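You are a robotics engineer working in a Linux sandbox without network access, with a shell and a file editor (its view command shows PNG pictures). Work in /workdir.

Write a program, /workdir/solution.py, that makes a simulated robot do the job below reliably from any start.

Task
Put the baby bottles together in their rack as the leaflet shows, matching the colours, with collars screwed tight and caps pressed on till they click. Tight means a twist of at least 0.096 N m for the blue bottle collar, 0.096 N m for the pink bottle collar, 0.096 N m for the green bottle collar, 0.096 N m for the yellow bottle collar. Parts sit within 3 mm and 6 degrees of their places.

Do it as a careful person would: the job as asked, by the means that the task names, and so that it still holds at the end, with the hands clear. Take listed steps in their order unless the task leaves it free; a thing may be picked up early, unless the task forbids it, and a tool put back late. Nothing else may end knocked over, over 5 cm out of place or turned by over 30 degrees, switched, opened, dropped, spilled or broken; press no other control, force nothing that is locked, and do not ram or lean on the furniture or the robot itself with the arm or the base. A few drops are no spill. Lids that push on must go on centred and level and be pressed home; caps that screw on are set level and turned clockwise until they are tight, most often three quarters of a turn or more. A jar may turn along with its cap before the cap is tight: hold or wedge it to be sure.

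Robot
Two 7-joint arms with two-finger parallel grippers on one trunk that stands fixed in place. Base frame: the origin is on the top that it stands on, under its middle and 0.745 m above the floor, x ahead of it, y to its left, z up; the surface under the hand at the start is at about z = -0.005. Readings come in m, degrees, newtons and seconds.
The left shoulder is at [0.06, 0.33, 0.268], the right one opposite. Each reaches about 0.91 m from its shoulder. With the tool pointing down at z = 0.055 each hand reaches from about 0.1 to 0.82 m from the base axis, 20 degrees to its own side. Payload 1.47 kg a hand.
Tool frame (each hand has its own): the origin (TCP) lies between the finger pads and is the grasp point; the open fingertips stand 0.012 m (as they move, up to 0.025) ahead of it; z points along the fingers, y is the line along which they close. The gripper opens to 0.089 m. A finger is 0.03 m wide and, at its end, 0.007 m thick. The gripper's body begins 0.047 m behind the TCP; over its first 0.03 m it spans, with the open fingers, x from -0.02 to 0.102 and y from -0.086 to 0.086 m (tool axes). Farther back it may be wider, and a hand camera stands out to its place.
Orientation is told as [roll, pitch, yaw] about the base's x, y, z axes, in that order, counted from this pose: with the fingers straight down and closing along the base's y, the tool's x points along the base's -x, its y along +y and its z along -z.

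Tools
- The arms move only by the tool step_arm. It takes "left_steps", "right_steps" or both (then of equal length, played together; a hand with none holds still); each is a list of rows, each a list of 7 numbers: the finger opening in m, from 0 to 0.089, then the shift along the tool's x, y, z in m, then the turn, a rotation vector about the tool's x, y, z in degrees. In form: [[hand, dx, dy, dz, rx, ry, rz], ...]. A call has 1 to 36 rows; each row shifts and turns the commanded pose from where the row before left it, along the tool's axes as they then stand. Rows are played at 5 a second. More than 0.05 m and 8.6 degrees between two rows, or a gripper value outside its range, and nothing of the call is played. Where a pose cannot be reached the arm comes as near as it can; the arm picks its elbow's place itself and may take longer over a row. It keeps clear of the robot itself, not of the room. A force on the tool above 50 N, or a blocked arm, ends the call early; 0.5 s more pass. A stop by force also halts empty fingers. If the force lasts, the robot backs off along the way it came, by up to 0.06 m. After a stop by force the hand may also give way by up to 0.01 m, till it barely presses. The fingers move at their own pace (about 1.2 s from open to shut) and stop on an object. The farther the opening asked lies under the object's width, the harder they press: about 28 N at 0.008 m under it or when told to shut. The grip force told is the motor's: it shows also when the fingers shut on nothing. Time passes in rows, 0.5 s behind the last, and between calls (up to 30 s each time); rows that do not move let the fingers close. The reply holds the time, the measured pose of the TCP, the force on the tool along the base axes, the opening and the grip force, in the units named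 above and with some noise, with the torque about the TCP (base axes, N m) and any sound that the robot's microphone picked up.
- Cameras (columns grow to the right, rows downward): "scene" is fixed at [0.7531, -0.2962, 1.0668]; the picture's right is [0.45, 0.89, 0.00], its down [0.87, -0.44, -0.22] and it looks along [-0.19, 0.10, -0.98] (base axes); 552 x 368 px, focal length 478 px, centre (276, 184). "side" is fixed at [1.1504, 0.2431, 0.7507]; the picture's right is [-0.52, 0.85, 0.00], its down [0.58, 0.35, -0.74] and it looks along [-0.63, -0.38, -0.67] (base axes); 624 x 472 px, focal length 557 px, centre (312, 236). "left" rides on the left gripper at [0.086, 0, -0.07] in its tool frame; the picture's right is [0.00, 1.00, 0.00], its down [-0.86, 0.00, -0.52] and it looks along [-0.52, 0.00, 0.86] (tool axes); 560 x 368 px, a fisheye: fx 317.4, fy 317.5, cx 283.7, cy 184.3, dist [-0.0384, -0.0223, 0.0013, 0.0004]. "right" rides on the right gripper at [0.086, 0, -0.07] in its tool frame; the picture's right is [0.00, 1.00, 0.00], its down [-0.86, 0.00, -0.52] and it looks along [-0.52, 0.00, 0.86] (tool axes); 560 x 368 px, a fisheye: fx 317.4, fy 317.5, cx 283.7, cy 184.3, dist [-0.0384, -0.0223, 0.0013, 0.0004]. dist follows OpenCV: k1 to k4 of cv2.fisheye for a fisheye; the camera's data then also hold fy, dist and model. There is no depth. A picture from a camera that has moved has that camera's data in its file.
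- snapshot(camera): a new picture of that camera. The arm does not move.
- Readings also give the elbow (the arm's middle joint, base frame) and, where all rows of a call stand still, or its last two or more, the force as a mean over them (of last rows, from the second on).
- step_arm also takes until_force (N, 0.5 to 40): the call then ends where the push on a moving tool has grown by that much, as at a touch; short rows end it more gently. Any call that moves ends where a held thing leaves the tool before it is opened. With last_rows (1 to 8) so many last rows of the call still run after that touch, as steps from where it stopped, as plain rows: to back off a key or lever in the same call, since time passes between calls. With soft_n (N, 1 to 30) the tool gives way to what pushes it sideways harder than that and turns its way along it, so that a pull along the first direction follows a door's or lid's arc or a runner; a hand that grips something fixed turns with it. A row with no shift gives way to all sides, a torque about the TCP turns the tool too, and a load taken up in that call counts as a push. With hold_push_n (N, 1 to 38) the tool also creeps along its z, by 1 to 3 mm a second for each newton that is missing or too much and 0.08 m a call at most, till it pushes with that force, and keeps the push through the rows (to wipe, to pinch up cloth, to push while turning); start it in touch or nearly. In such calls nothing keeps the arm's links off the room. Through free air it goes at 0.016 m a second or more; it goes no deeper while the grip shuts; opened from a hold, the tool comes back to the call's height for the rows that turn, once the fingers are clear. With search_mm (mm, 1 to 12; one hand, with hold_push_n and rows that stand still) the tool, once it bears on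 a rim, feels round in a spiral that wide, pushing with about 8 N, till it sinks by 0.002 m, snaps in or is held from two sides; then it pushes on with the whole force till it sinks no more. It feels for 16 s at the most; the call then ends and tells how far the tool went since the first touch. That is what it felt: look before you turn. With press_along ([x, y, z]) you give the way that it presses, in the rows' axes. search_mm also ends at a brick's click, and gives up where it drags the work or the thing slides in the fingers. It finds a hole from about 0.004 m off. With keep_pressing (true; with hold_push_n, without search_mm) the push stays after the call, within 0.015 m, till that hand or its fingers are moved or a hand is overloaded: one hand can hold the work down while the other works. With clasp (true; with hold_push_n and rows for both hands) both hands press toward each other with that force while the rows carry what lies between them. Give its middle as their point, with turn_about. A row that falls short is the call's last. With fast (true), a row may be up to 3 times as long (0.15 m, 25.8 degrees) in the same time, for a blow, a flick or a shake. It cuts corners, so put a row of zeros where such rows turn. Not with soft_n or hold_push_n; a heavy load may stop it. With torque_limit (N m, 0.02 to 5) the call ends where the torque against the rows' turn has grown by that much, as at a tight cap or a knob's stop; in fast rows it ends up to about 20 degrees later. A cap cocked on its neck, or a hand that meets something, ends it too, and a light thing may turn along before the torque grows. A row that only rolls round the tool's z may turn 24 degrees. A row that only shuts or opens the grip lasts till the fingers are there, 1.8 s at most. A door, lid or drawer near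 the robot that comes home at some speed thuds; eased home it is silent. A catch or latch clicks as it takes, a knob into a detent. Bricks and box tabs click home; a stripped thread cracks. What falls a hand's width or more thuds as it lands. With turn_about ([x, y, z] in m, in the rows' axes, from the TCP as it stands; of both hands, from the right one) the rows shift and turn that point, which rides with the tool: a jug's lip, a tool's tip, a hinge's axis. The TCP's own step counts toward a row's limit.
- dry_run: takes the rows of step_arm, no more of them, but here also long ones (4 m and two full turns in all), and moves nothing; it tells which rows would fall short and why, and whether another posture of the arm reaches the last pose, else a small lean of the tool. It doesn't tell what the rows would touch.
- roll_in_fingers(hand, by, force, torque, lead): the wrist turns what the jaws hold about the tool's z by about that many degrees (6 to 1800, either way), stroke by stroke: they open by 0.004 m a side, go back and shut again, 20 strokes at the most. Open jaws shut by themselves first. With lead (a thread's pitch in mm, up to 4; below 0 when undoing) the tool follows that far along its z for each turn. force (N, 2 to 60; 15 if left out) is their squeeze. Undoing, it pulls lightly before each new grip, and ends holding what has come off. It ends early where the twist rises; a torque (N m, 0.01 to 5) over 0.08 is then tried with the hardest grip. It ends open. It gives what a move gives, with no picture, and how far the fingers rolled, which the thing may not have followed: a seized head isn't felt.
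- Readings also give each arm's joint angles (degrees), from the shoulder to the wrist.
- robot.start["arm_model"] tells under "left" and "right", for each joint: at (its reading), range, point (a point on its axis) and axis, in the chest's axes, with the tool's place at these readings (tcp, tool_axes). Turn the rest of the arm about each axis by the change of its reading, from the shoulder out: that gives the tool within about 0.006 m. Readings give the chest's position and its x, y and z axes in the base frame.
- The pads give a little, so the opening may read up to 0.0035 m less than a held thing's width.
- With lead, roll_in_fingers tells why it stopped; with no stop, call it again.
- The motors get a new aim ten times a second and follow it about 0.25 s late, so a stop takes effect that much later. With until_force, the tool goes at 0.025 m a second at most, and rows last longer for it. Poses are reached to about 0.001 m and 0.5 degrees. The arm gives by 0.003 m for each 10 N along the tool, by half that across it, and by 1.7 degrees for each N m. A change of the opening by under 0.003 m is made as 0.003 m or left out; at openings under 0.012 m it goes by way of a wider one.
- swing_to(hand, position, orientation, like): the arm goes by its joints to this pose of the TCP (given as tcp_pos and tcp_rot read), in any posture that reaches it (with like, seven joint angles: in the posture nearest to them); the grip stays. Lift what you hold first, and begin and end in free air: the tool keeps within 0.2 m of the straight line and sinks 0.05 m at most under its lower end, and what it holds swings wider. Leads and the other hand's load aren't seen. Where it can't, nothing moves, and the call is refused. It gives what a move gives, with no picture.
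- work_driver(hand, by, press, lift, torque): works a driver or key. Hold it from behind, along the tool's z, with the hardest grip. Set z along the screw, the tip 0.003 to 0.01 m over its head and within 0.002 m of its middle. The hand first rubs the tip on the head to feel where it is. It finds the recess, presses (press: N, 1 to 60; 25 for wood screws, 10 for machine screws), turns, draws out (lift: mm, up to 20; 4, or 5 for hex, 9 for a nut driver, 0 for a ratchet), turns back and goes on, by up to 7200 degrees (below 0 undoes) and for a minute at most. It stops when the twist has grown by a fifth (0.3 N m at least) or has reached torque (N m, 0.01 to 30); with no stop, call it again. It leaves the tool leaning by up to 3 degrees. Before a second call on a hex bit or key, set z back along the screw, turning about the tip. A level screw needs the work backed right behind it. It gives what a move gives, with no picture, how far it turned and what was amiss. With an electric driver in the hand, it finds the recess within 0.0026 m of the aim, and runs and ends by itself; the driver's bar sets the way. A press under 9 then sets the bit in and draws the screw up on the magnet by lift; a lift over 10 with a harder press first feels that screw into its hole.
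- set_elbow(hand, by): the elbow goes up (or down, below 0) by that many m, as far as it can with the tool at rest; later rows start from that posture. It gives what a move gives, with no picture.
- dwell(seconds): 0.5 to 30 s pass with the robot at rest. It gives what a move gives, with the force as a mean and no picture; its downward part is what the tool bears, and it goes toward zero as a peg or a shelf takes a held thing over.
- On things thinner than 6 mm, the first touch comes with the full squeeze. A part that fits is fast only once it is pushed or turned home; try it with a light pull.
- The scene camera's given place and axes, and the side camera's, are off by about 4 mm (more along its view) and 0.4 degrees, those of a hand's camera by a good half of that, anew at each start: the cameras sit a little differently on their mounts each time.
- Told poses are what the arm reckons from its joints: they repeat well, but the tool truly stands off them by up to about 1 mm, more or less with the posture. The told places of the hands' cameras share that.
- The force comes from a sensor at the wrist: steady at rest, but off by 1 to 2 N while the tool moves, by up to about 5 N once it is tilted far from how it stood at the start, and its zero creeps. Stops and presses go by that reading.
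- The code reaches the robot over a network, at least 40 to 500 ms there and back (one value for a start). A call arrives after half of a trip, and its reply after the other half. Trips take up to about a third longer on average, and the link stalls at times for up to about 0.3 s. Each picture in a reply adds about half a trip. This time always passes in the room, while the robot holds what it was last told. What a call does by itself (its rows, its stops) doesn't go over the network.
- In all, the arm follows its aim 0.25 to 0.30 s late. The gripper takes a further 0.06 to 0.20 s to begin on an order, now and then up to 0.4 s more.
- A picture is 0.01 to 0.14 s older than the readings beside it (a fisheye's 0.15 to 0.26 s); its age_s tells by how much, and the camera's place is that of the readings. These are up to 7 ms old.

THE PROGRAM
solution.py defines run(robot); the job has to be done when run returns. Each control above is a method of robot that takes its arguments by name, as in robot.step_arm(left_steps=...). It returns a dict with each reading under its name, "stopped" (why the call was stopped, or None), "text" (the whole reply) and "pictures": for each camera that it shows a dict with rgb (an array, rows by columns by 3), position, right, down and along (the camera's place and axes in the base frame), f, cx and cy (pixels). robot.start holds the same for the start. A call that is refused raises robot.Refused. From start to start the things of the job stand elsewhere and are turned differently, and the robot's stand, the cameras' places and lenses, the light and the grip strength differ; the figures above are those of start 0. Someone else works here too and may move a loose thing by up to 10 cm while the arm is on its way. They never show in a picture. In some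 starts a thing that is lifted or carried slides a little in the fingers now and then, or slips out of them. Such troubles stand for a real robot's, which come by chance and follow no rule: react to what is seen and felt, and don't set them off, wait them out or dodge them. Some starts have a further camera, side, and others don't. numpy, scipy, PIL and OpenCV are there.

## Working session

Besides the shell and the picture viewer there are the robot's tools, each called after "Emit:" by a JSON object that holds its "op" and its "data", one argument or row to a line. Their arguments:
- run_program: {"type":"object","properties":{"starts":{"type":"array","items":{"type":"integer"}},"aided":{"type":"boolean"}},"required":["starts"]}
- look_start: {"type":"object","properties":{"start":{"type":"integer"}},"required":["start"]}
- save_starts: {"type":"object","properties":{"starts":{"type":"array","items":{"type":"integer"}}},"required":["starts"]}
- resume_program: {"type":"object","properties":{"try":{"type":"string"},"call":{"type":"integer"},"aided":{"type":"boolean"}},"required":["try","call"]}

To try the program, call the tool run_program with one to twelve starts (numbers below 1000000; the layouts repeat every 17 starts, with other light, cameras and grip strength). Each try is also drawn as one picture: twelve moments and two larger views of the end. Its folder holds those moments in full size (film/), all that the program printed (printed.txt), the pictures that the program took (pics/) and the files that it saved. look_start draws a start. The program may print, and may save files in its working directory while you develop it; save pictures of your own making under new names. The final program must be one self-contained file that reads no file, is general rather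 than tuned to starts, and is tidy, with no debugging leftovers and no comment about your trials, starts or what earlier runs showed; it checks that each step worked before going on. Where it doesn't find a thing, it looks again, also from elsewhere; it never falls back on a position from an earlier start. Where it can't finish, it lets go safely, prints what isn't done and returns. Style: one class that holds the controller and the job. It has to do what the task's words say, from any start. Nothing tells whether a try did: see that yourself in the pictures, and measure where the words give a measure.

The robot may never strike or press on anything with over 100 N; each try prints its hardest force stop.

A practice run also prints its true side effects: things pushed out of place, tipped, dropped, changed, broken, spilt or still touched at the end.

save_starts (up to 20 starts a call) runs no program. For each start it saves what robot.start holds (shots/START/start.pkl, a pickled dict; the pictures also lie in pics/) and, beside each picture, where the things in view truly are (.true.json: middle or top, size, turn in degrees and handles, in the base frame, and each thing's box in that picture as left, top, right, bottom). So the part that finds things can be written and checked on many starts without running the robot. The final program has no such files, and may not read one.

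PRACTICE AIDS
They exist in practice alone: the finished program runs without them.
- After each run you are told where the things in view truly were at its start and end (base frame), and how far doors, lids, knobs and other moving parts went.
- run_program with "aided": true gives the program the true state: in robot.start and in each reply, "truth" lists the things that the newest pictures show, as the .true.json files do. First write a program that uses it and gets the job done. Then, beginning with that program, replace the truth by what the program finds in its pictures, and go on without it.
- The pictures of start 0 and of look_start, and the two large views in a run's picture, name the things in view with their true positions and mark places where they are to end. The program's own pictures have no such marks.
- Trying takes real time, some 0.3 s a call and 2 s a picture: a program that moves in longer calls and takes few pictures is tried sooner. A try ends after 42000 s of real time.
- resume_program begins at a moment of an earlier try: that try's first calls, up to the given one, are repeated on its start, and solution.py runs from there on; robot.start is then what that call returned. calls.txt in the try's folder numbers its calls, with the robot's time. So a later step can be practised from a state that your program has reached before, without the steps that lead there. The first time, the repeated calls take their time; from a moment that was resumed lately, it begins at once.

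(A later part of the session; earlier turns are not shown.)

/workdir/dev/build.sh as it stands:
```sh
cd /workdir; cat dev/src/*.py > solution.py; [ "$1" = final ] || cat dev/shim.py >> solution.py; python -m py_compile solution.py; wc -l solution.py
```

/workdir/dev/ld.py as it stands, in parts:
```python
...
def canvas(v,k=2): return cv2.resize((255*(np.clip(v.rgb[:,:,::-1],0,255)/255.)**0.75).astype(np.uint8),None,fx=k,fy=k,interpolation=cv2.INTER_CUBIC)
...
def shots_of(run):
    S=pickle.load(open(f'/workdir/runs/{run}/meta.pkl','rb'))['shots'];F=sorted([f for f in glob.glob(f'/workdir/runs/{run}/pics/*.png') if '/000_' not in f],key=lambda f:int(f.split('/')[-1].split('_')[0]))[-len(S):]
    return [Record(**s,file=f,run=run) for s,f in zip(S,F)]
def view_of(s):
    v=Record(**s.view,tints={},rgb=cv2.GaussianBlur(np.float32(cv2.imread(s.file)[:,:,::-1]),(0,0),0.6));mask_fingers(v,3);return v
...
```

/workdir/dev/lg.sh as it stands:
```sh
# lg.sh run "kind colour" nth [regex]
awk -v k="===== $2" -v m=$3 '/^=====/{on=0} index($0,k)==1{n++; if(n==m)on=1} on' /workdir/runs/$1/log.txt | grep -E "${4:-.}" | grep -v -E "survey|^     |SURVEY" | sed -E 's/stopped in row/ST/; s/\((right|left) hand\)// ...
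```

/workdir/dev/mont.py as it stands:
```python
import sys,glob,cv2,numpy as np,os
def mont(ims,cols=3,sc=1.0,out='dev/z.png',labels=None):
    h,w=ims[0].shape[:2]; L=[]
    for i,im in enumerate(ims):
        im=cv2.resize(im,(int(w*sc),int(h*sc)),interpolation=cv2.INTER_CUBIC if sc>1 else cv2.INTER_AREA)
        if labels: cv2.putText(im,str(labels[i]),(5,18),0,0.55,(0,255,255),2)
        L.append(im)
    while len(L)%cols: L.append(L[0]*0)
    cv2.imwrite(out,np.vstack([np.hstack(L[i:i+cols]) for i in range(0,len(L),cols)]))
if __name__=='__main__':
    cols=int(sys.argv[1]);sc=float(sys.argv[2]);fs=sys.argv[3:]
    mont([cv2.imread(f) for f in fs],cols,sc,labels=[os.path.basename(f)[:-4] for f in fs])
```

Emit:
{"op": "run_program", "data": {
  "starts": [110,111,112,113,114,115,116,117,118]
}}

```text
start 110: the program ran to its end; ended at 1509 s after 806 calls; force stops 0; side effects: none; picture: runs/023_start110/film.png
truly, at the start (base frame, m): blue baby bottle middle [0.432, -0.148, 0.053], turned -124.0 degrees; bottle teat middle [0.407, -0.327, 0.019], turned -41.0 degrees; pink baby bottle middle [0.491, 0.264, 0.053], turned -87.0 degrees; bottle teat middle [0.581, -0.227, 0.025], turned -128.0 degrees; green baby bottle middle [0.475, 0.194, 0.053], turned -162.0 degrees; bottle teat middle [0.677, -0.065, 0.025], turned 135.0 degrees; yellow baby bottle middle [0.479, -0.361, 0.053], turned -170.0 degrees; bottle teat middle [0.74, 0.303, 0.016], turned -172.0 degrees; blue bottle collar middle [0.67, 0.076, 0.013], turned 23.0 degrees; blue bottle cap middle [0.605, -0.379, 0.025], turned -58.0 degrees; pink bottle collar middle [0.737, -0.36, 0.004], turned -84.0 degrees; pink bottle cap middle [0.767, 0.222, 0.016],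 turned -112.0 degrees; green bottle collar middle [0.623, -0.159, 0.013], turned 23.0 degrees; green bottle cap middle [0.737, -0.241, 0.016], turned 80.0 degrees; yellow bottle collar middle [0.77, -0.01, 0.004], turned 136.0 degrees; yellow bottle cap middle [0.592, 0.266, 0.025], turned 100.0 degrees
truly, at the end (base frame, m): blue baby bottle middle [0.522, -0.143, 0.058], turned -82.0 degrees; bottle teat middle [0.522, -0.144, 0.125], turned 13.0 degrees; pink baby bottle middle [0.523, -0.066, 0.058], turned -12.0 degrees; bottle teat middle [0.523, -0.066, 0.125], turned -170.0 degrees; green baby bottle middle [0.524, 0.011, 0.058], turned 76.0 degrees; bottle teat middle [0.525, 0.011, 0.125], turned 139.0 degrees; yellow baby bottle middle [0.525, 0.09, 0.058], turned 125.0 degrees; bottle teat middle [0.525, 0.09, 0.125], turned -61.0 degrees; blue bottle collar middle [0.522, -0.143, 0.107], turned -74.0 degrees; blue bottle cap middle [0.522, -0.143, 0.131], turned 43.0 degrees; pink bottle collar middle [0.523, -0.066, 0.107], turned -132.0 degrees; pink bottle cap middle [0.523, -0.066, 0.131], turned 167.0 degrees; green bottle collar middle [0.524, 0.011, 0.107], turned 27.0 degrees; green bottle cap middle [0.524, 0.011, 0.131], turned 150.0 degrees; yellow bottle collar middle [0.525, 0.09, 0.107], turned 46.0 degrees; yellow bottle cap middle [0.525, 0.09, 0.131], turned 10.0 degrees
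All four bottles are put together.
[2079s real, cpu 83]

start 111: the program ran to its end; ended at 1594 s after 800 calls; force stops 0; side effects: none; picture: runs/023_start111/film.png
truly, at the start (base frame, m): blue baby bottle middle [0.469, -0.064, 0.055], turned 157.0 degrees; bottle teat middle [0.577, -0.461, 0.02], turned -101.0 degrees; pink baby bottle middle [0.523, 0.261, 0.055], turned -60.0 degrees; bottle teat middle [0.638, 0.117, 0.027], turned 2.0 degrees; green baby bottle middle [0.798, 0.14, 0.046], turned -5.0 degrees; bottle teat middle [0.695, -0.031, 0.027], turned 10.0 degrees; yellow baby bottle middle [0.679, -0.436, 0.055], turned -16.0 degrees; bottle teat middle [0.665, 0.29, 0.018], turned -74.0 degrees; blue bottle collar middle [0.697, 0.035, 0.015], turned 83.0 degrees; blue bottle cap middle [0.393, -0.397, 0.022], turned 162.0 degrees; pink bottle collar middle [0.771, -0.177, 0.006], turned -20.0 degrees; pink bottle cap middle [0.48, 0.058, 0.027], turned 121.0 degrees; green bottle collar middle [0.663, -0.223, 0.015], turned 83.0 degrees; green bottle cap middle [0.729, -0.26, 0.023], turned 165.0 degrees; yellow bottle collar middle [0.808, 0.215, 0.006], turned 27.0 degrees; yellow bottle cap middle [0.548, 0.173, 0.027], turned -145.0 degrees
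truly, at the end (base frame, m): blue baby bottle middle [0.535, -0.193, 0.06], turned 55.0 degrees; bottle teat middle [0.534, -0.193, 0.127], turned -16.0 degrees; pink baby bottle middle [0.544, -0.115, 0.06], turned 62.0 degrees; bottle teat middle [0.556, -0.039, 0.127], turned -111.0 degrees; green baby bottle middle [0.555, -0.04, 0.06], turned -108.0 degrees; bottle teat middle [0.544, -0.115, 0.127], turned -122.0 degrees; yellow baby bottle middle [0.565, 0.038, 0.06], turned 14.0 degrees; bottle teat middle [0.565, 0.037, 0.127], turned 136.0 degrees; blue bottle collar middle [0.535, -0.193, 0.109], turned -18.0 degrees; blue bottle cap middle [0.535, -0.193, 0.133], turned -109.0 degrees; pink bottle collar middle [0.544, -0.115, 0.109], turned -113.0 degrees; pink bottle cap middle [0.544, -0.115, 0.133], turned 50.0 degrees; green bottle collar middle [0.555, -0.04, 0.109], turned 130.0 degrees; green bottle cap middle [0.555, -0.04, 0.133], turned -120.0 degrees; yellow bottle collar middle [0.565, 0.038, 0.109], turned -106.0 degrees; yellow bottle cap middle [0.565, 0.038, 0.133], turned 136.0 degrees
!! 416.3 put_aside.move ['heard: thud']
teat for the blue place: it slipped out of the fingers.
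All four bottles are put together.
[2208s real, cpu 120]

start 112: the program ran to its end; ended at 1455 s after 833 calls; force stops 0; side effects: none; picture: runs/023_start112/film.png
truly, at the start (base frame, m): blue baby bottle middle [0.265, -0.34, 0.04], turned -104.0 degrees; bottle teat middle [0.634, -0.49, 0.012], turned -2.0 degrees; pink baby bottle middle [0.498, 0.279, 0.049], turned -133.0 degrees; bottle teat middle [0.608, -0.15, 0.021], turned -170.0 degrees; green baby bottle middle [0.458, 0.175, 0.049], turned -106.0 degrees; bottle teat middle [0.604, -0.08, 0.021], turned 9.0 degrees; yellow baby bottle middle [0.693, -0.301, 0.04], turned -175.0 degrees; bottle teat middle [0.416, -0.05, 0.021], turned -162.0 degrees; blue bottle collar middle [0.626, 0.002, 0.009], turned 16.0 degrees; blue bottle cap middle [0.349, -0.437, 0.016], turned 101.0 degrees; pink bottle collar middle [0.68, -0.166, 0.007], turned -155.0 degrees; pink bottle cap middle [0.589, 0.265, 0.021], turned 126.0 degrees; green bottle collar middle [0.592, -0.27, 0.009], turned 19.0 degrees; green bottle cap middle [0.518, -0.462, 0.018], turned 117.0 degrees; yellow bottle collar middle [0.724, 0.094, 0.007], turned -107.0 degrees; yellow bottle cap middle [0.718, 0.171, 0.021], turned 156.0 degrees
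truly, at the end (base frame, m): blue baby bottle middle [0.478, -0.195, 0.054], turned -178.0 degrees; bottle teat middle [0.479, -0.195, 0.121], turned -47.0 degrees; pink baby bottle middle [0.49, -0.12, 0.054], turned 68.0 degrees; bottle teat middle [0.49, -0.12, 0.121], turned -119.0 degrees; green baby bottle middle [0.503, -0.041, 0.054], turned -138.0 degrees; bottle teat middle [0.503, -0.041, 0.121], turned -4.0 degrees; yellow baby bottle middle [0.517, 0.035, 0.054], turned 102.0 degrees; bottle teat middle [0.516, 0.036, 0.121], turned -13.0 degrees; blue bottle collar middle [0.478, -0.195, 0.103], turned -88.0 degrees; blue bottle cap middle [0.478, -0.195, 0.127], turned -58.0 degrees; pink bottle collar middle [0.49, -0.12, 0.103], turned -80.0 degrees; pink bottle cap middle [0.49, -0.12, 0.127], turned 26.0 degrees; green bottle collar middle [0.503, -0.041, 0.103], turned 37.0 degrees; green bottle cap middle [0.503, -0.041, 0.127], turned -63.0 degrees; yellow bottle collar middle [0.517, 0.035, 0.103], turned -15.0 degrees; yellow bottle cap middle [0.517, 0.035, 0.127], turned 65.0 degrees
bottle for the pink place: it is no longer where it was.
All four bottles are put together.
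[2107s real, cpu 122]

start 113: the program ran to its end; ended at 1445 s after 817 calls; force stops 0; side effects: none; picture: runs/023_start113/film.png
truly, at the start (base frame, m): blue baby bottle middle [0.542, -0.434, 0.055], turned -147.0 degrees; bottle teat middle [0.676, -0.042, 0.017], turned -150.0 degrees; pink baby bottle middle [0.69, 0.043, 0.046], turned -80.0 degrees; bottle teat middle [0.581, -0.12, 0.026], turned 83.0 degrees; green baby bottle middle [0.54, 0.268, 0.055], turned 46.0 degrees; bottle teat middle [0.538, -0.055, 0.026], turned 158.0 degrees; yellow baby bottle middle [0.377, -0.399, 0.055], turned 16.0 degrees; bottle teat middle [0.66, 0.119, 0.026], turned -178.0 degrees; blue bottle collar middle [0.567, 0.05, 0.015], turned -14.0 degrees; blue bottle cap middle [0.518, -0.308, 0.026], turned -70.0 degrees; pink bottle collar middle [0.651, -0.134, 0.011], turned -138.0 degrees; pink bottle cap middle [0.657, 0.295, 0.022], turned 0.0 degrees; green bottle collar middle [0.559, -0.223, 0.015], turned 124.0 degrees; green bottle cap middle [0.353, -0.193, 0.026], turned -129.0 degrees; yellow bottle collar middle [0.369, -0.051, 0.015], turned 21.0 degrees; yellow bottle cap middle [0.378, 0.278, 0.022], turned -156.0 degrees
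truly, at the end (base frame, m): blue baby bottle middle [0.438, -0.178, 0.06], turned 101.0 degrees; bottle teat middle [0.457, -0.026, 0.126], turned 58.0 degrees; pink baby bottle middle [0.448, -0.101, 0.06], turned 2.0 degrees; bottle teat middle [0.438, -0.178, 0.126], turned -78.0 degrees; green baby bottle middle [0.457, -0.026, 0.06], turned 105.0 degrees; bottle teat middle [0.449, -0.102, 0.126], turned 9.0 degrees; yellow baby bottle middle [0.464, 0.054, 0.06], turned -162.0 degrees; blue bottle collar middle [0.438, -0.178, 0.108], turned 70.0 degrees; blue bottle cap middle [0.438, -0.178, 0.133], turned 10.0 degrees; pink bottle collar middle [0.448, -0.101, 0.108], turned 106.0 degrees; pink bottle cap middle [0.448, -0.101, 0.133], turned -178.0 degrees; green bottle collar middle [0.457, -0.026, 0.108], turned -13.0 degrees; green bottle cap middle [0.457, -0.026, 0.133], turned -49.0 degrees; yellow bottle collar middle [0.464, 0.054, 0.108], turned 107.0 degrees; yellow bottle cap middle [0.464, 0.054, 0.133], turned 101.0 degrees
bottle for the yellow place: it is no longer where it was.
All four bottles are put together.
[2174s real, cpu 96]

start 114: the program ran to its end; ended at 1241 s after 735 calls; force stops 0; side effects: none; picture: runs/023_start114/film.png
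truly, at the start (base frame, m): blue baby bottle middle [0.698, -0.212, 0.051], turned -164.0 degrees; bottle teat middle [0.774, -0.174, 0.013], turned -62.0 degrees; pink baby bottle middle [0.476, 0.349, 0.051], turned -177.0 degrees; bottle teat middle [0.65, 0.052, 0.022], turned 98.0 degrees; green baby bottle middle [0.552, 0.337, 0.051], turned -173.0 degrees; bottle teat middle [0.602, 0.101, 0.022], turned -103.0 degrees; yellow baby bottle middle [0.603, -0.159, 0.051], turned 98.0 degrees; bottle teat middle [0.432, 0.023, 0.022], turned 158.0 degrees; blue bottle collar middle [0.622, 0.22, 0.011], turned 98.0 degrees; blue bottle cap middle [0.73, -0.011, 0.018], turned -121.0 degrees; pink bottle collar middle [0.464, -0.154, 0.011], turned -40.0 degrees; pink bottle cap middle [0.663, 0.462, 0.018], turned 128.0 degrees; green bottle collar middle [0.617, -0.027, 0.011], turned -173.0 degrees; green bottle cap middle [0.451, -0.239, 0.02], turned 172.0 degrees; yellow bottle collar middle [0.369, 0.338, 0.009], turned 114.0 degrees; yellow bottle cap middle [0.713, 0.137, 0.018], turned -80.0 degrees
truly, at the end (base frame, m): blue baby bottle middle [0.527, -0.043, 0.056], turned 129.0 degrees; bottle teat middle [0.526, -0.044, 0.122], turned -127.0 degrees; pink baby bottle middle [0.517, 0.033, 0.056], turned 54.0 degrees; bottle teat middle [0.507, 0.112, 0.122], turned 1.0 degrees; green baby bottle middle [0.506, 0.111, 0.056], turned 58.0 degrees; bottle teat middle [0.496, 0.189, 0.122], turned 62.0 degrees; yellow baby bottle middle [0.496, 0.188, 0.056], turned -87.0 degrees; bottle teat middle [0.516, 0.032, 0.122], turned 18.0 degrees; blue bottle collar middle [0.527, -0.043, 0.104], turned -116.0 degrees; blue bottle cap middle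 [0.527, -0.043, 0.129], turned 157.0 degrees; pink bottle collar middle [0.517, 0.033, 0.104], turned -116.0 degrees; pink bottle cap middle [0.517, 0.033, 0.129], turned 18.0 degrees; green bottle collar middle [0.506, 0.111, 0.104], turned 50.0 degrees; green bottle cap middle [0.506, 0.111, 0.129], turned -98.0 degrees; yellow bottle collar middle [0.496, 0.188, 0.104], turned -108.0 degrees; yellow bottle cap middle [0.496, 0.188, 0.129], turned -168.0 degrees
All four bottles are put together.
[1798s real, cpu 69]

start 115: the program ran to its end; ended at 1481 s after 815 calls; force stops 0; side effects: none; picture: runs/023_start115/film.png
truly, at the start (base frame, m): blue baby bottle middle [0.62, -0.216, 0.058], turned -56.0 degrees; bottle teat middle [0.74, 0.014, 0.024], turned 72.0 degrees; pink baby bottle middle [0.492, 0.342, 0.058], turned 30.0 degrees; bottle teat middle [0.614, 0.069, 0.03], turned -48.0 degrees; green baby bottle middle [0.451, 0.071, 0.058], turned -97.0 degrees; bottle teat middle [0.623, -0.001, 0.03], turned 124.0 degrees; yellow baby bottle middle [0.532, -0.316, 0.058], turned -179.0 degrees; bottle teat middle [0.416, 0.284, 0.021], turned 5.0 degrees; blue bottle collar middle [0.684, 0.222, 0.018], turned 178.0 degrees; blue bottle cap middle [0.607, -0.318, 0.03], turned 111.0 degrees; pink bottle collar middle [0.756, -0.205, 0.009], turned 64.0 degrees; pink bottle cap middle [0.587, 0.359, 0.03], turned -82.0 degrees; green bottle collar middle [0.638, -0.103, 0.018], turned -56.0 degrees; green bottle cap middle [0.433, -0.301, 0.027], turned -48.0 degrees; yellow bottle collar middle [0.772, 0.096, 0.009], turned 104.0 degrees; yellow bottle cap middle [0.733, 0.301, 0.026], turned -132.0 degrees
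truly, at the end (base frame, m): blue baby bottle middle [0.536, -0.104, 0.063], turned 177.0 degrees; bottle teat middle [0.535, -0.026, 0.13], turned 6.0 degrees; pink baby bottle middle [0.536, -0.026, 0.063], turned 142.0 degrees; bottle teat middle [0.534, 0.053, 0.13], turned -73.0 degrees; green baby bottle middle [0.535, 0.053, 0.063], turned 54.0 degrees; bottle teat middle [0.536, -0.103, 0.13], turned -151.0 degrees; yellow baby bottle middle [0.535, 0.13, 0.063], turned -152.0 degrees; bottle teat middle [0.536, 0.13, 0.13], turned -128.0 degrees; blue bottle collar middle [0.536, -0.104, 0.111], turned -94.0 degrees; blue bottle cap middle [0.536, -0.104, 0.136], turned -159.0 degrees; pink bottle collar middle [0.536, -0.026, 0.111], turned 10.0 degrees; pink bottle cap middle [0.536, -0.026, 0.136], turned -172.0 degrees; green bottle collar middle [0.535, 0.053, 0.111], turned -152.0 degrees; green bottle cap middle [0.535, 0.053, 0.136], turned 45.0 degrees; yellow bottle collar middle [0.535, 0.13, 0.111], turned -16.0 degrees; yellow bottle cap middle [0.535, 0.13, 0.136], turned 135.0 degrees
All four bottles are put together.
[2123s real, cpu 83]

start 116: the program ran to its end; ended at 1534 s after 838 calls; force stops 0; side effects: none; picture: runs/023_start116/film.png
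truly, at the start (base frame, m): blue baby bottle middle [0.568, -0.309, 0.058], turned -158.0 degrees; bottle teat middle [0.682, -0.309, 0.029], turned 120.0 degrees; pink baby bottle middle [0.457, 0.241, 0.058], turned 171.0 degrees; bottle teat middle [0.575, -0.022, 0.029], turned -93.0 degrees; green baby bottle middle [0.331, 0.287, 0.024], turned -97.0 degrees; bottle teat middle [0.655, 0.002, 0.029], turned 108.0 degrees; yellow baby bottle middle [0.37, -0.285, 0.049], turned 9.0 degrees; bottle teat middle [0.424, -0.037, 0.029], turned 158.0 degrees; blue bottle collar middle [0.633, 0.163, 0.018], turned -113.0 degrees; blue bottle cap middle [0.718, -0.218, 0.02], turned -125.0 degrees; pink bottle collar middle [0.705, -0.092, 0.014], turned -1.0 degrees; pink bottle cap middle [0.56, 0.28, 0.029], turned -162.0 degrees; green bottle collar middle [0.52, -0.205, 0.018], turned 46.0 degrees; green bottle cap middle [0.477, -0.327, 0.029], turned 135.0 degrees; yellow bottle collar middle [0.732, 0.01, 0.009], turned 138.0 degrees; yellow bottle cap middle [0.687, 0.303, 0.029], turned -143.0 degrees
truly, at the end (base frame, m): blue baby bottle middle [0.498, -0.115, 0.063], turned -140.0 degrees; bottle teat middle [0.499, -0.115, 0.129], turned 144.0 degrees; pink baby bottle middle [0.498, -0.037, 0.063], turned -60.0 degrees; bottle teat middle [0.496, 0.04, 0.129], turned 101.0 degrees; green baby bottle middle [0.496, 0.04, 0.063], turned -166.0 degrees; bottle teat middle [0.496, 0.12, 0.129], turned 37.0 degrees; yellow baby bottle middle [0.496, 0.119, 0.063], turned -62.0 degrees; bottle teat middle [0.497, -0.038, 0.129], turned -84.0 degrees; blue bottle collar middle [0.498, -0.115, 0.111], turned 117.0 degrees; blue bottle cap middle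 [0.498, -0.115, 0.136], turned -46.0 degrees; pink bottle collar middle [0.498, -0.037, 0.111], turned -68.0 degrees; pink bottle cap middle [0.498, -0.037, 0.136], turned 108.0 degrees; green bottle collar middle [0.496, 0.04, 0.111], turned 141.0 degrees; green bottle cap middle [0.496, 0.04, 0.136], turned -136.0 degrees; yellow bottle collar middle [0.496, 0.119, 0.111], turned 62.0 degrees; yellow bottle cap middle [0.496, 0.119, 0.136], turned 139.0 degrees
teat for the yellow place: it is no longer where it was.
All four bottles are put together.
[2077s real, cpu 97]

start 117: the program ran to its end; ended at 1428 s after 840 calls; force stops 0; side effects: none; picture: runs/023_start117/film.png
truly, at the start (base frame, m): blue baby bottle middle [0.365, -0.196, 0.058], turned 65.0 degrees; bottle teat middle [0.64, -0.408, 0.02], turned -97.0 degrees; pink baby bottle middle [0.338, 0.211, 0.049], turned 119.0 degrees; bottle teat middle [0.562, 0.028, 0.029], turned -26.0 degrees; green baby bottle middle [0.652, 0.122, 0.058], turned 158.0 degrees; bottle teat middle [0.621, -0.007, 0.029], turned 148.0 degrees; yellow baby bottle middle [0.394, -0.37, 0.058], turned -2.0 degrees; bottle teat middle [0.651, 0.31, 0.024], turned 118.0 degrees; blue bottle collar middle [0.576, 0.097, 0.018], turned 96.0 degrees; blue bottle cap middle [0.681, -0.215, 0.02], turned 7.0 degrees; pink bottle collar middle [0.655, -0.136, 0.016], turned 167.0 degrees; pink bottle cap middle [0.484, 0.304, 0.029], turned 90.0 degrees; green bottle collar middle [0.563, -0.209, 0.018], turned 92.0 degrees; green bottle cap middle [0.523, -0.427, 0.027], turned -21.0 degrees; yellow bottle collar middle [0.735, 0.198, 0.009], turned -39.0 degrees; yellow bottle cap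 middle [0.531, 0.215, 0.029], turned 134.0 degrees
truly, at the end (base frame, m): blue baby bottle middle [0.461, -0.163, 0.063], turned 96.0 degrees; bottle teat middle [0.46, -0.163, 0.129], turned -36.0 degrees; pink baby bottle middle [0.469, -0.086, 0.063], turned -27.0 degrees; bottle teat middle [0.478, -0.008, 0.129], turned 65.0 degrees; green baby bottle middle [0.478, -0.008, 0.063], turned 74.0 degrees; bottle teat middle [0.469, -0.086, 0.129], turned 53.0 degrees; yellow baby bottle middle [0.486, 0.069, 0.063], turned 23.0 degrees; bottle teat middle [0.485, 0.069, 0.129], turned -139.0 degrees; blue bottle collar middle [0.461, -0.163, 0.111], turned -45.0 degrees; blue bottle cap middle [0.461, -0.163, 0.136], turned 87.0 degrees; pink bottle collar middle [0.469, -0.086, 0.111], turned 100.0 degrees; pink bottle cap middle [0.469, -0.086, 0.136], turned 0.0 degrees; green bottle collar middle [0.478, -0.008, 0.111], turned 145.0 degrees; green bottle cap middle [0.478, -0.008, 0.136], turned 157.0 degrees; yellow bottle collar middle [0.486, 0.069, 0.111], turned 66.0 degrees; yellow bottle cap middle [0.486, 0.069, 0.136], turned 54.0 degrees
!! 991.9 put_in.travel.swing ['heard: thud', 'stopped (left hand): the held thing left the tool; the commanded pose is now the measured one']
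collar for the yellow place: it slipped out of the fingers.
All four bottles are put together.
[2058s real, cpu 88]

start 118: the program ran to its end; ended at 1539 s after 806 calls; force stops 0; side effects: none; picture: runs/023_start118/film.png
truly, at the start (base frame, m): blue baby bottle middle [0.476, -0.304, 0.053], turned -134.0 degrees; bottle teat middle [0.584, -0.324, 0.025], turned -160.0 degrees; pink baby bottle middle [0.454, 0.204, 0.053], turned -97.0 degrees; bottle teat middle [0.569, -0.081, 0.025], turned 76.0 degrees; green baby bottle middle [0.385, -0.121, 0.053], turned 65.0 degrees; bottle teat middle [0.617, 0.051, 0.025], turned 11.0 degrees; yellow baby bottle middle [0.683, -0.161, 0.044], turned 17.0 degrees; bottle teat middle [0.682, -0.082, 0.019], turned -108.0 degrees; blue bottle collar middle [0.635, 0.143, 0.013], turned -114.0 degrees; blue bottle cap middle [0.669, -0.367, 0.016], turned 85.0 degrees; pink bottle collar middle [0.674, -0.285, 0.004], turned 138.0 degrees; pink bottle cap middle [0.552, 0.292, 0.025], turned -77.0 degrees; green bottle collar middle [0.598, -0.194, 0.013], turned 83.0 degrees; green bottle cap middle [0.544, -0.44, 0.02], turned -161.0 degrees; yellow bottle collar middle [0.408, 0.109, 0.013], turned -82.0 degrees; yellow bottle cap middle [0.666, 0.278, 0.025], turned -77.0 degrees
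truly, at the end (base frame, m): blue baby bottle middle [0.468, -0.165, 0.058], turned -133.0 degrees; bottle teat middle [0.468, -0.165, 0.125], turned -154.0 degrees; pink baby bottle middle [0.479, -0.088, 0.058], turned -107.0 degrees; bottle teat middle [0.488, -0.012, 0.125], turned 77.0 degrees; green baby bottle middle [0.488, -0.012, 0.058], turned 72.0 degrees; bottle teat middle [0.496, 0.066, 0.125], turned 9.0 degrees; yellow baby bottle middle [0.495, 0.066, 0.058], turned 30.0 degrees; bottle teat middle [0.479, -0.088, 0.125], turned -63.0 degrees; blue bottle collar middle [0.468, -0.165, 0.106], turned 90.0 degrees; blue bottle cap middle [0.468, -0.165, 0.131], turned 176.0 degrees; pink bottle collar middle [0.479, -0.088, 0.106], turned -169.0 degrees; pink bottle cap middle [0.479, -0.088, 0.131], turned -176.0 degrees; green bottle collar middle [0.488, -0.012, 0.106], turned 115.0 degrees; green bottle cap middle [0.488, -0.012, 0.131], turned 12.0 degrees; yellow bottle collar middle [0.495, 0.066, 0.106], turned -176.0 degrees; yellow bottle cap middle [0.495, 0.066, 0.131], turned -167.0 degrees
All four bottles are put together.
[2288s real, cpu 92]
```

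```bash
cd /workdir && export OMP_NUM_THREADS=1 OPENBLAS_NUM_THREADS=1 && python dev/chk.py 023; W=150 sh dev/lg.sh 023_start111 "teat blue" 1 | grep -v "fit follow" | tail -16; cat > dev/a.py <<'E'
exec(open('dev/ld.py').read())
S=[s for s in shots_of('023_start113') if s.job and s.job[1]=='yellow' and s.job[0]!='bottle']
P=[[s for s in S if s.job[0]==k and s.where.startswith(w)][-1] for k,w in (('teat','examine'),('collar','examine'),('cap','put_in'),('cap','examine'))]
mont([canvas(view_of(s),1) for s in P],2,labels=[f'{s.job[0]} {s.where}' for s in P])
E
python dev/a.py
```

```text
023_start110 3:T 3:T 3:T 3:T 25s 23s 25s 25s | rack moved 2 Fmax 26 searches 3 asides 1 low rack0.52 bot0.42 ex0.57 fol0.67
023_start111 3:T 3:T 3:T 3:T 24s 26s 24s 25,33s | rack moved 3 Fmax 33 searches 1 asides 0 low rack0.52 bot0.39 ex0.63 fol0.62
023_start112 4:T 3:T 3:T 3:T 25s 25s 25s 25s | rack moved 2 Fmax 26 searches 2 asides 1 low rack0.57 bot0.44 ex0.63 fol0.09
023_start113 3:0.03,T 3:0.02,T 3:0.04,T 3:0.03,T 26s 24s 25s 25s | rack moved 3 Fmax 26 searches 1 asides 0 low rack0.50 bot0.46 ex0.67 fol0.09
023_start114 3:T 3:T 3:T 3:T 25s 24s 25s 25s | rack moved 3 Fmax 26 searches 0 asides 0 low rack0.55 bot0.41 ex0.59 fol0.61
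023_start115 3:0.02,T 3:T 3:T 3:T 25s 24s 24s 25s | rack moved 1 Fmax 25 searches 1 asides 1 low rack0.48 bot0.40 ex0.65 fol0.50
023_start116 3:T 3:T 3:T 3:T 24s 26s 25s 25s | rack moved 2 Fmax 26 searches 2 asides 1 low rack0.45 bot0.38 ex0.61 fol0.00
023_start117 3:T 3:T 3:T 3:T 25s 24s 25s 25s | rack moved 3 Fmax 26 searches 2 asides 1 low rack0.50 bot0.39 ex0.66 fol0.58
023_start118 4:T 3:T 3:T 3:T 25s 24s 25s 25s | rack moved 4 Fmax 25 searches 3 asides 1 low rack0.52 bot0.43 ex0.57 fol0.56
186 pick.use.park.travel.swing l [.3591 .5199 .3496] [-0.2 -0.1 -159.9] F [0.1 0.3 -0.4] Tz .01 w .0888 0.1 
187 pick.grip r [.3596 -.5202 .3505] [0.1 0.2 160.1] F [-0.3 0.5 -0.3] Tz .03 w .0481 0.1 
188 pick.travel.swing r [.5743 -.4801 .1818] [0.0 -12.4 80.5] F [0.0 0.4 0.0] Tz .02 w .0481 0.1 
 => follow teat tan [ .5779 -.4608 .0199] tilt 10.9 score .63
191 pick.approach.move r [.5766 -.4699 .0919] [0.0 -12.5 80.6] F [-0.3 0.4 -0.1] Tz .01 w .0481 0.1 
 => follow teat tan [ .5777 -.4606 .0199] tilt 10.7 score .65
194 pick.approach.move r [.577 -.4633 .0323] [0.0 -13.0 80.6] F [-0.4 0.4 -0.3] Tz .01 w .0481 0.1 
 => follow teat tan [ .5775 -.461 .02 ] tilt 11.2 score .63
197 pick.grip r [.5771 -.4634 .0325] [0.0 -13.0 80.7] F [-0.4 0.2 0.0] Tz .01 w .0192 11.3 
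198 pick.move r [.5765 -.4654 .0518] [0.0 -13.0 80.6] F [-0.6 0.4 -0.2] Tz 0.0 w .0192 11.5 
199 pick.move r [.5743 -.4803 .1823] [0.0 -13.0 80.6] F [-0.3 0.5 -0.5] Tz .01 w .0192 11.3 
202 put_aside.travel.swing r [.5588 -.3222 .1795] [-0.2 -1.6 179.9] F [-0.2 0.3 -0.2] Tz .03 w .0192 11.1 
203 put_aside.move r [.5582 -.3221 .1621] [-0.2 -1.8 179.8] F [-0.2 0.4 -0.4] Tz .03 w .0149 0.0 ST 1 : the held thing left the tool
MISHAP it slipped out of the fingers
204 free_hand.grip r [.5581 -.3221 .1618] [-0.2 -1.7 179.8] F [-0.2 0.3 -0.2] Tz .02 w .0267 0.0 
205 free_hand.withdraw.move r [.5584 -.3221 .1714] [-0.2 -1.7 179.8] F [-0.3 0.4 -0.4] Tz .02 w .0267 0.0 
```

View /workdir/dev/z.png

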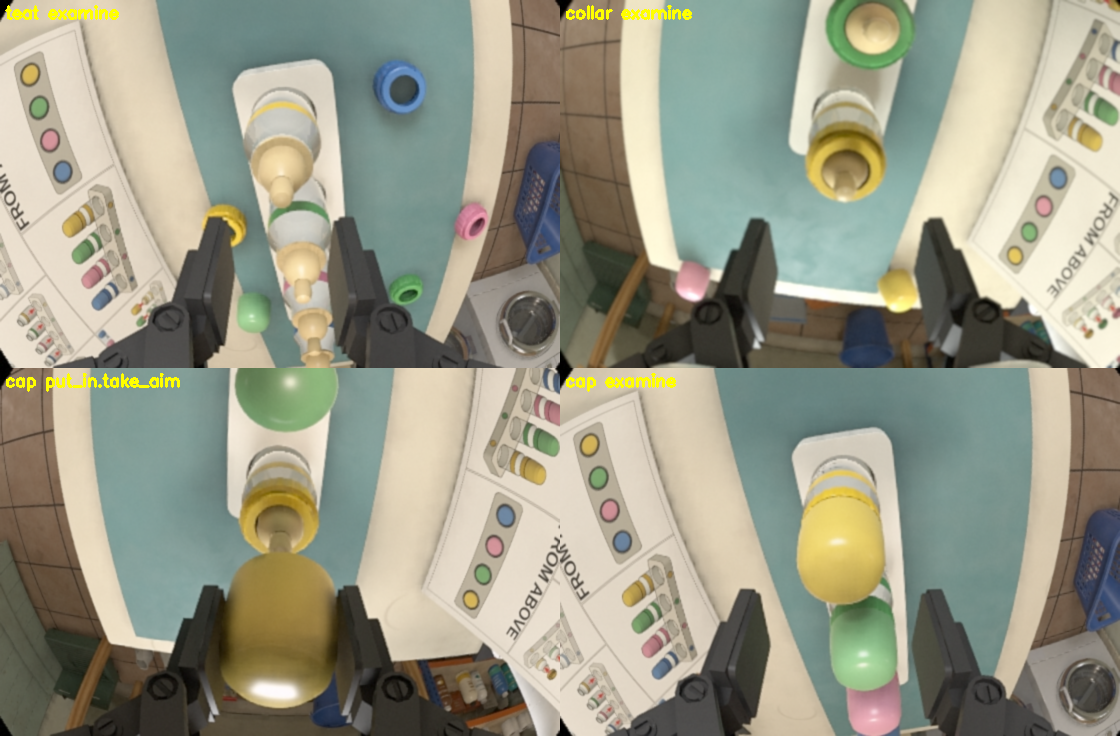

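```bash
cd /workdir && cat > dev/marg.py <<'E'
import sys,re,glob,numpy as np,collections
D=collections.defaultdict(list)
for d in sorted(sum([glob.glob(f'/workdir/runs/{a}*') for a in sys.argv[1:]],[])):
    job=where=None
    for l in open(d+'/log.txt'):
        w=l.split()
        if l.startswith('====='): job=w[1]
        elif w and w[0].isdigit() and len(w)>2: where=w[2].split('.')[0]
        elif l.startswith('    fit') and w[1] in('see_place','examine','follow','prepare'):
            D[w[1],where,job,w[2]].append((float(w[w.index('score')+1]),d[-3:]))
for k,v in sorted(D.items(),key=str):
    v.sort();s=np.array([x[0] for x in v]);print(*k,len(v),'med',np.median(s).round(2),'sd',s.std().round(3),'lowest',' '.join(f'{a}@{b}' for a,b in v[:8 if k[0]=='follow' else 4]))
E
python dev/marg.py 022 023; grep -h -B2 " put_in [lr] " runs/023_start11[068]/log.txt | sed -E 's/ q \[[^]]*\]//; s/stopped in row/ST/; s/\((right|left) hand\)//; s/; the commanded pose[^]]*//; s/the force on the tool changed by as much as was asked//' | cut -c1-250 | head -16
```

```text
examine examine bottle bottle 68 med 0.8 sd 0.027 lowest 0.73@106 0.73@111 0.75@106 0.75@107
examine examine cap cap 68 med 0.67 sd 0.039 lowest 0.57@110 0.57@118 0.59@114 0.6@110
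examine examine collar collar 68 med 0.85 sd 0.025 lowest 0.79@118 0.79@118 0.79@118 0.81@102
examine examine teat teat 68 med 0.81 sd 0.034 lowest 0.7@118 0.71@118 0.72@118 0.73@102
follow pick bottle bottle 736 med 0.86 sd 0.089 lowest 0.09@112 0.09@113 0.1@108 0.1@109 0.43@108 0.5@108 0.54@108 0.55@108
follow pick cap cap 648 med 0.88 sd 0.084 lowest 0.33@108 0.38@102 0.47@102 0.51@108 0.53@104 0.54@102 0.56@118 0.57@102
follow pick collar collar 639 med 0.87 sd 0.051 lowest 0.6@116 0.64@117 0.64@117 0.65@106 0.69@109 0.69@114 0.7@112 0.71@106
follow pick teat teat 700 med 0.76 sd 0.075 lowest 0.0@116 0.5@108 0.5@115 0.55@115 0.57@106 0.6@106 0.6@109 0.6@117
prepare prepare None rack 68 med 0.98 sd 0.011 lowest 0.96@102 0.96@105 0.96@106 0.96@107
see_place examine bottle bottle 68 med 0.78 sd 0.039 lowest 0.65@117 0.69@104 0.7@106 0.7@111
see_place examine bottle rack 68 med 0.8 sd 0.057 lowest 0.64@107 0.64@110 0.65@111 0.66@116
see_place examine cap bottle 68 med 0.67 sd 0.042 lowest 0.56@106 0.57@114 0.58@109 0.59@104
see_place examine cap rack 68 med 0.65 sd 0.055 lowest 0.51@113 0.53@113 0.54@103 0.56@111
see_place examine collar bottle 68 med 0.47 sd 0.046 lowest 0.38@109 0.39@117 0.4@106 0.4@107
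see_place examine collar rack 68 med 0.6 sd 0.048 lowest 0.48@108 0.48@116 0.51@109 0.51@116
see_place examine teat bottle 68 med 0.62 sd 0.052 lowest 0.47@106 0.49@117 0.52@116 0.54@104
see_place examine teat rack 68 med 0.64 sd 0.049 lowest 0.54@116 0.55@111 0.56@116 0.57@116
see_place put_in bottle rack 136 med 0.88 sd 0.048 lowest 0.68@106 0.73@102 0.74@107 0.75@106
see_place put_in cap bottle 136 med 0.74 sd 0.073 lowest 0.56@103 0.57@103 0.57@115 0.58@107
see_place put_in cap rack 136 med 0.71 sd 0.061 lowest 0.53@108 0.55@108 0.58@109 0.58@109
see_place put_in collar bottle 136 med 0.64 sd 0.077 lowest 0.38@116 0.39@111 0.39@116 0.4@111
see_place put_in collar rack 136 med 0.64 sd 0.07 lowest 0.45@116 0.47@116 0.48@105 0.48@115
see_place put_in teat bottle 136 med 0.81 sd 0.058 lowest 0.57@116 0.59@109 0.62@103 0.62@109
see_place put_in teat rack 136 med 0.77 sd 0.076 lowest 0.54@107 0.55@107 0.58@103 0.58@103
137 t256.1 put_in.move l [0.5218, 0.0103, 0.1117] [0.0, 0.6, 88.7] F [-0.1, -0.3, -0.3] Tz 0.01 w 0.0486 23.1  
138 t258.9 put_in.touch.move l [0.5216, 0.0106, 0.1013] [-0.2, 0.0, 88.7] F [-0.3, 1.1, 0.1] Tz 0.0 w 0.0486 23.1 ST 10 : 
139 t262.7 put_in l [0.5222, 0.0124, 0.0831] [0.2, 0.2, 88.6] F [0.1, -0.3, 0.8] Tz 0.0 w 0.0486 23.4 ST 3 : it sank and bears again, or is held from two sides]']
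--
448 t826.0 put_in.move r [0.5235, -0.0678, 0.1444] [0.3, -0.3, -88.6] F [-0.3, -1.7, -0.2] Tz 0.0 w 0.0455 25.9  
449 t828.6 put_in.touch.move r [0.524, -0.0676, 0.1352] [-0.2, 0.1, -88.6] F [-0.5, -1.6, 0.6] Tz -0.01 w 0.0455 25.6 ST 9 : 
450 t845.9 put_in r [0.5248, -0.0713, 0.1312] [-1.4, 0.0, -89.6] F [-2.3, 0.6, 4.9] Tz -0.02 w 0.0451 26.1  ['the right tool went since the first touch: [0.0009, -0.0039, -0.004]']
--
583 t1088.9 put_in.move r [0.5252, 0.0844, 0.1451] [0.2, 15.1, -91.8] F [-0.5, -2.2, 0.2] Tz -0.01 w 0.0458 27.7  
584 t1091.6 put_in.touch.move r [0.5247, 0.084, 0.1365] [0.2, 15.3, -91.8] F [-0.7, -2.3, 0.9] Tz -0.01 w 0.0458 27.6 ST 10 : 
585 t1109.3 put_in r [0.5238, 0.0851, 0.1304] [0.5, 15.1, -92.6] F [0.1, -5.4, 6.7] Tz -0.03 w 0.0455 26.1  ['the right tool went since the first touch: [-0.0009, 0.0007, -0.0003]']
--
187 t340.6 put_in.move l [0.4979, 0.0453, 0.1144] [0.4, -31.3, -89.3] F [-0.3, 0.5, 0.0] Tz 0.03 w 0.0496 24.7  
188 t343.7 put_in.touch.move l [0.4983, 0.0465, 0.1013] [0.3, -31.3, -89.3] F [-0.4, 1.2, 0.1] Tz 0.03 w 0.0496 24.5 ST 12 : 
189 t362.8 put_in l [0.494, 0.0474, 0.0852] [-0.5, -31.0, -86.4] F [-0.1, 2.6, 5.9] Tz 0.05 w 0.0496 25.1  ['the left tool went since the first touch: [-0.0043, 0.0011, -0.0007]']
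--
```

```bash
cd /workdir && cp -r dev/src dev/bak/src_023 && sh dev/build.sh final && cp solution.py dev/bak/final_023.py && awk 'length>120{print FILENAME":"FNR": "$0}' dev/src/*.py | sed 's#dev/src/\(.\)_[a-z]*.py#\1#'; python -m pyflakes solution.py 2>&1 | head
```

```text
1380 solution.py
a:29:     "teat": np.array([(12.5, 0), (13, 4.9), (17.75, 4.91), (17.75, 6.2), (13, 6.21), (13, 14), (11.8, 19.3), (9.5, 23.5),
b:109:     usable[usable] = ~hidden_by([o for o in others if o is not thing and o.kind in PROFILES], view.place, points[usable])
b:121:     strength = np.where(roles[:, None] == LIGHT, np.maximum(change @ (1.0, 0.5, 0.2), 0), np.linalg.norm(change, axis=2))
b:125:         outer, inner = (sample(tint(view, thing.colour), line[roles == TINT]) for line in (lines, lines - gloss[:, None]))
b:170:         matches = [match for view in views for piece in pieces if (match := match_edges(piece, view, reach, [*others, *pieces]))]
b:220:             scores = scores * np.clip(cv2.filter2D(level, -1, np.float32(rim / rim.sum() - border / border.sum())), 0.02, 1)
c:87:     maps = [tint(view, colour) * uncovered(view, known, 2) * (0.3 + 0.7 * uncovered(view, [leaflet], 0)) for view in views]
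c:94:         perched = over_rack(part, mat) and min(abs(gap - RACK_HEIGHT / 2), abs(level + gap - seat.place[2] - 0.005)) < 0.02
c:95:         apart = all(np.linalg.norm(middle(part) - middle(other)) > 0.024 for other in (rivals if perched else loose + placed))
c:102:                                                (table, level + (0.036 if kind == "bottle" else 0.016), (0, 0.012), fallen),
c:105:                                                (rack, seat.place[2] + height + 0.005, (0, 0.014), [Z] + leaning + fallen)):
c:149:     mat.limits = np.array([span[share > share.max() / 3][[0, -1]] for span, share in zip(spans, (teal.sum(1), teal.sum(0)))])
d:35:         step = np.linalg.solve(jacobian @ jacobian.swapaxes(1, 2) + 1e-4 * np.eye(7), jacobian @ miss[..., None])[..., 0]
d:55:     return max((t for t in turns if link_room(arm, np.array([(t, 20, 0, 0, 0, 0, 0)]), leaflet) < 0.014), default=turns[0])
d:59: HAND_BLOCKS = [((-0.041, 0.041), (-0.058, 0.058), (-0.150, -0.066)), ((-0.048, 0.048), (-0.048, 0.048), (-0.290, -0.150)),
d:119:     lifts = np.maximum(0.0015 - floor_room(poses, finger_blocks(grip.width) + finger_blocks(grip.width + SLACK), mat), 0)
d:122:     costs = np.abs(leans) + 1.5 * np.maximum(slants - 45, 0) + 30 * np.abs(axes[:, 2, 1]) + 4 * np.abs(corners) + 5000 * lifts
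d:138:     return changed(part, place=to_base(part, Z * grip.height) * (1, 0, 1) - axes[:, 2] * grip.height, axes=axes, grip=grip)
e:17:              ((-0.15, 0.4, 0.36, 250, 10), (0.2, 0.36, 0.3, 190, 31), (0.04, 0.2, 0.3, 180, 15), (0.2, 0.18, 0.3, 170, 31),
e:250:         """Finds the rack, the leaflet and the mat, measures how the cameras sit on their mounts, and finds the parts."""
e:290:             self.rack = likeliest(fit(guess, views, (0.01, 0.01, 0, 0, 0, 3), reaches, self.loose, riders=self.seated(COLOURS))
e:296:         """Lists the loose parts, the surest first so that no doubtful find takes their place; tells if all are there."""
e:321:             if way := self.plan(hand, Record(place=cameras - axes @ CAMERA_IN_TOOL, axes=axes), costs, hand_blocks(OPEN)):
e:343:         part = settle(fit(part, every, (0.003, 0.003, 0.003, 5, 5, 5), (8, 5, 3, 2, 2), others), every, self.mat, others)
e:392:         for axes in sorted(self.rack.axes @ tool_axes(np.array([100, 260])), key=lambda axes: -np.sum(axes * self.tool.axes)):
e:399:         if (part.score < 0.35 or np.linalg.norm((place - foot)[:2]) > 0.005 or place[2] > foot[2] + SET_DOWN[kind] + 0.0035
e:441:         """The best of these poses for the hand to come down to along `ups`, from `rise` higher; None if none will do."""
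e:446:         usable = reached & above & (np.abs(low - high).max(axis=1) < 70) & (floor_room(poses, blocks[-6:], self.mat) > 0.005)
e:457:                 best = Record(hand=hand, pose=select(poses, i), hover=select(hovers, i), up=ups[i], cost=cost, index=i, room=room)
e:468:             costs += (leans - 40) * (leans > MOST_SLANT + RIGHTING[part.kind]) + self.random.uniform(0, 8 * mishaps, len(costs))
e:474:                 direct = (leans < MOST_LEAN) & (self.reach(hand, seat.place) < 0.66 + 0.003 * leans) & (grip.fits and not doubtful)
e:507:         indices, yaws, tilts = grid(np.arange(len(spots)), np.arange(0, 360, 15), [*range(-45, 46, 5), -90, 90, -120, 120]).T
e:534:         spots = to_base(self.mat, grid(*(np.arange(low + 0.04, high - 0.035, 0.015) for low, high in self.mat.limits), [0]))
e:617:             blocks = np.vstack([blocks, [np.stack([surface(self.held).min(axis=0), surface(self.held).max(axis=0)], axis=1)]])
e:622:             angles, reached = joint_angles(arm, Record(place=np.array([p.place for p in route]), axes=np.array([p.axes for p in route])))
e:624:                 path = np.linspace([self.reading("joint angles"), *angles[:-1]], angles, 16, axis=1).reshape(-1, 7)[1:-1]
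e:646:         self.travel(Record(place=np.array([0.36, self.arm.side * 0.52, 0.35]), axes=tool_axes(180 + self.arm.side * 20)))
python3.13: No module named pyflakes
```

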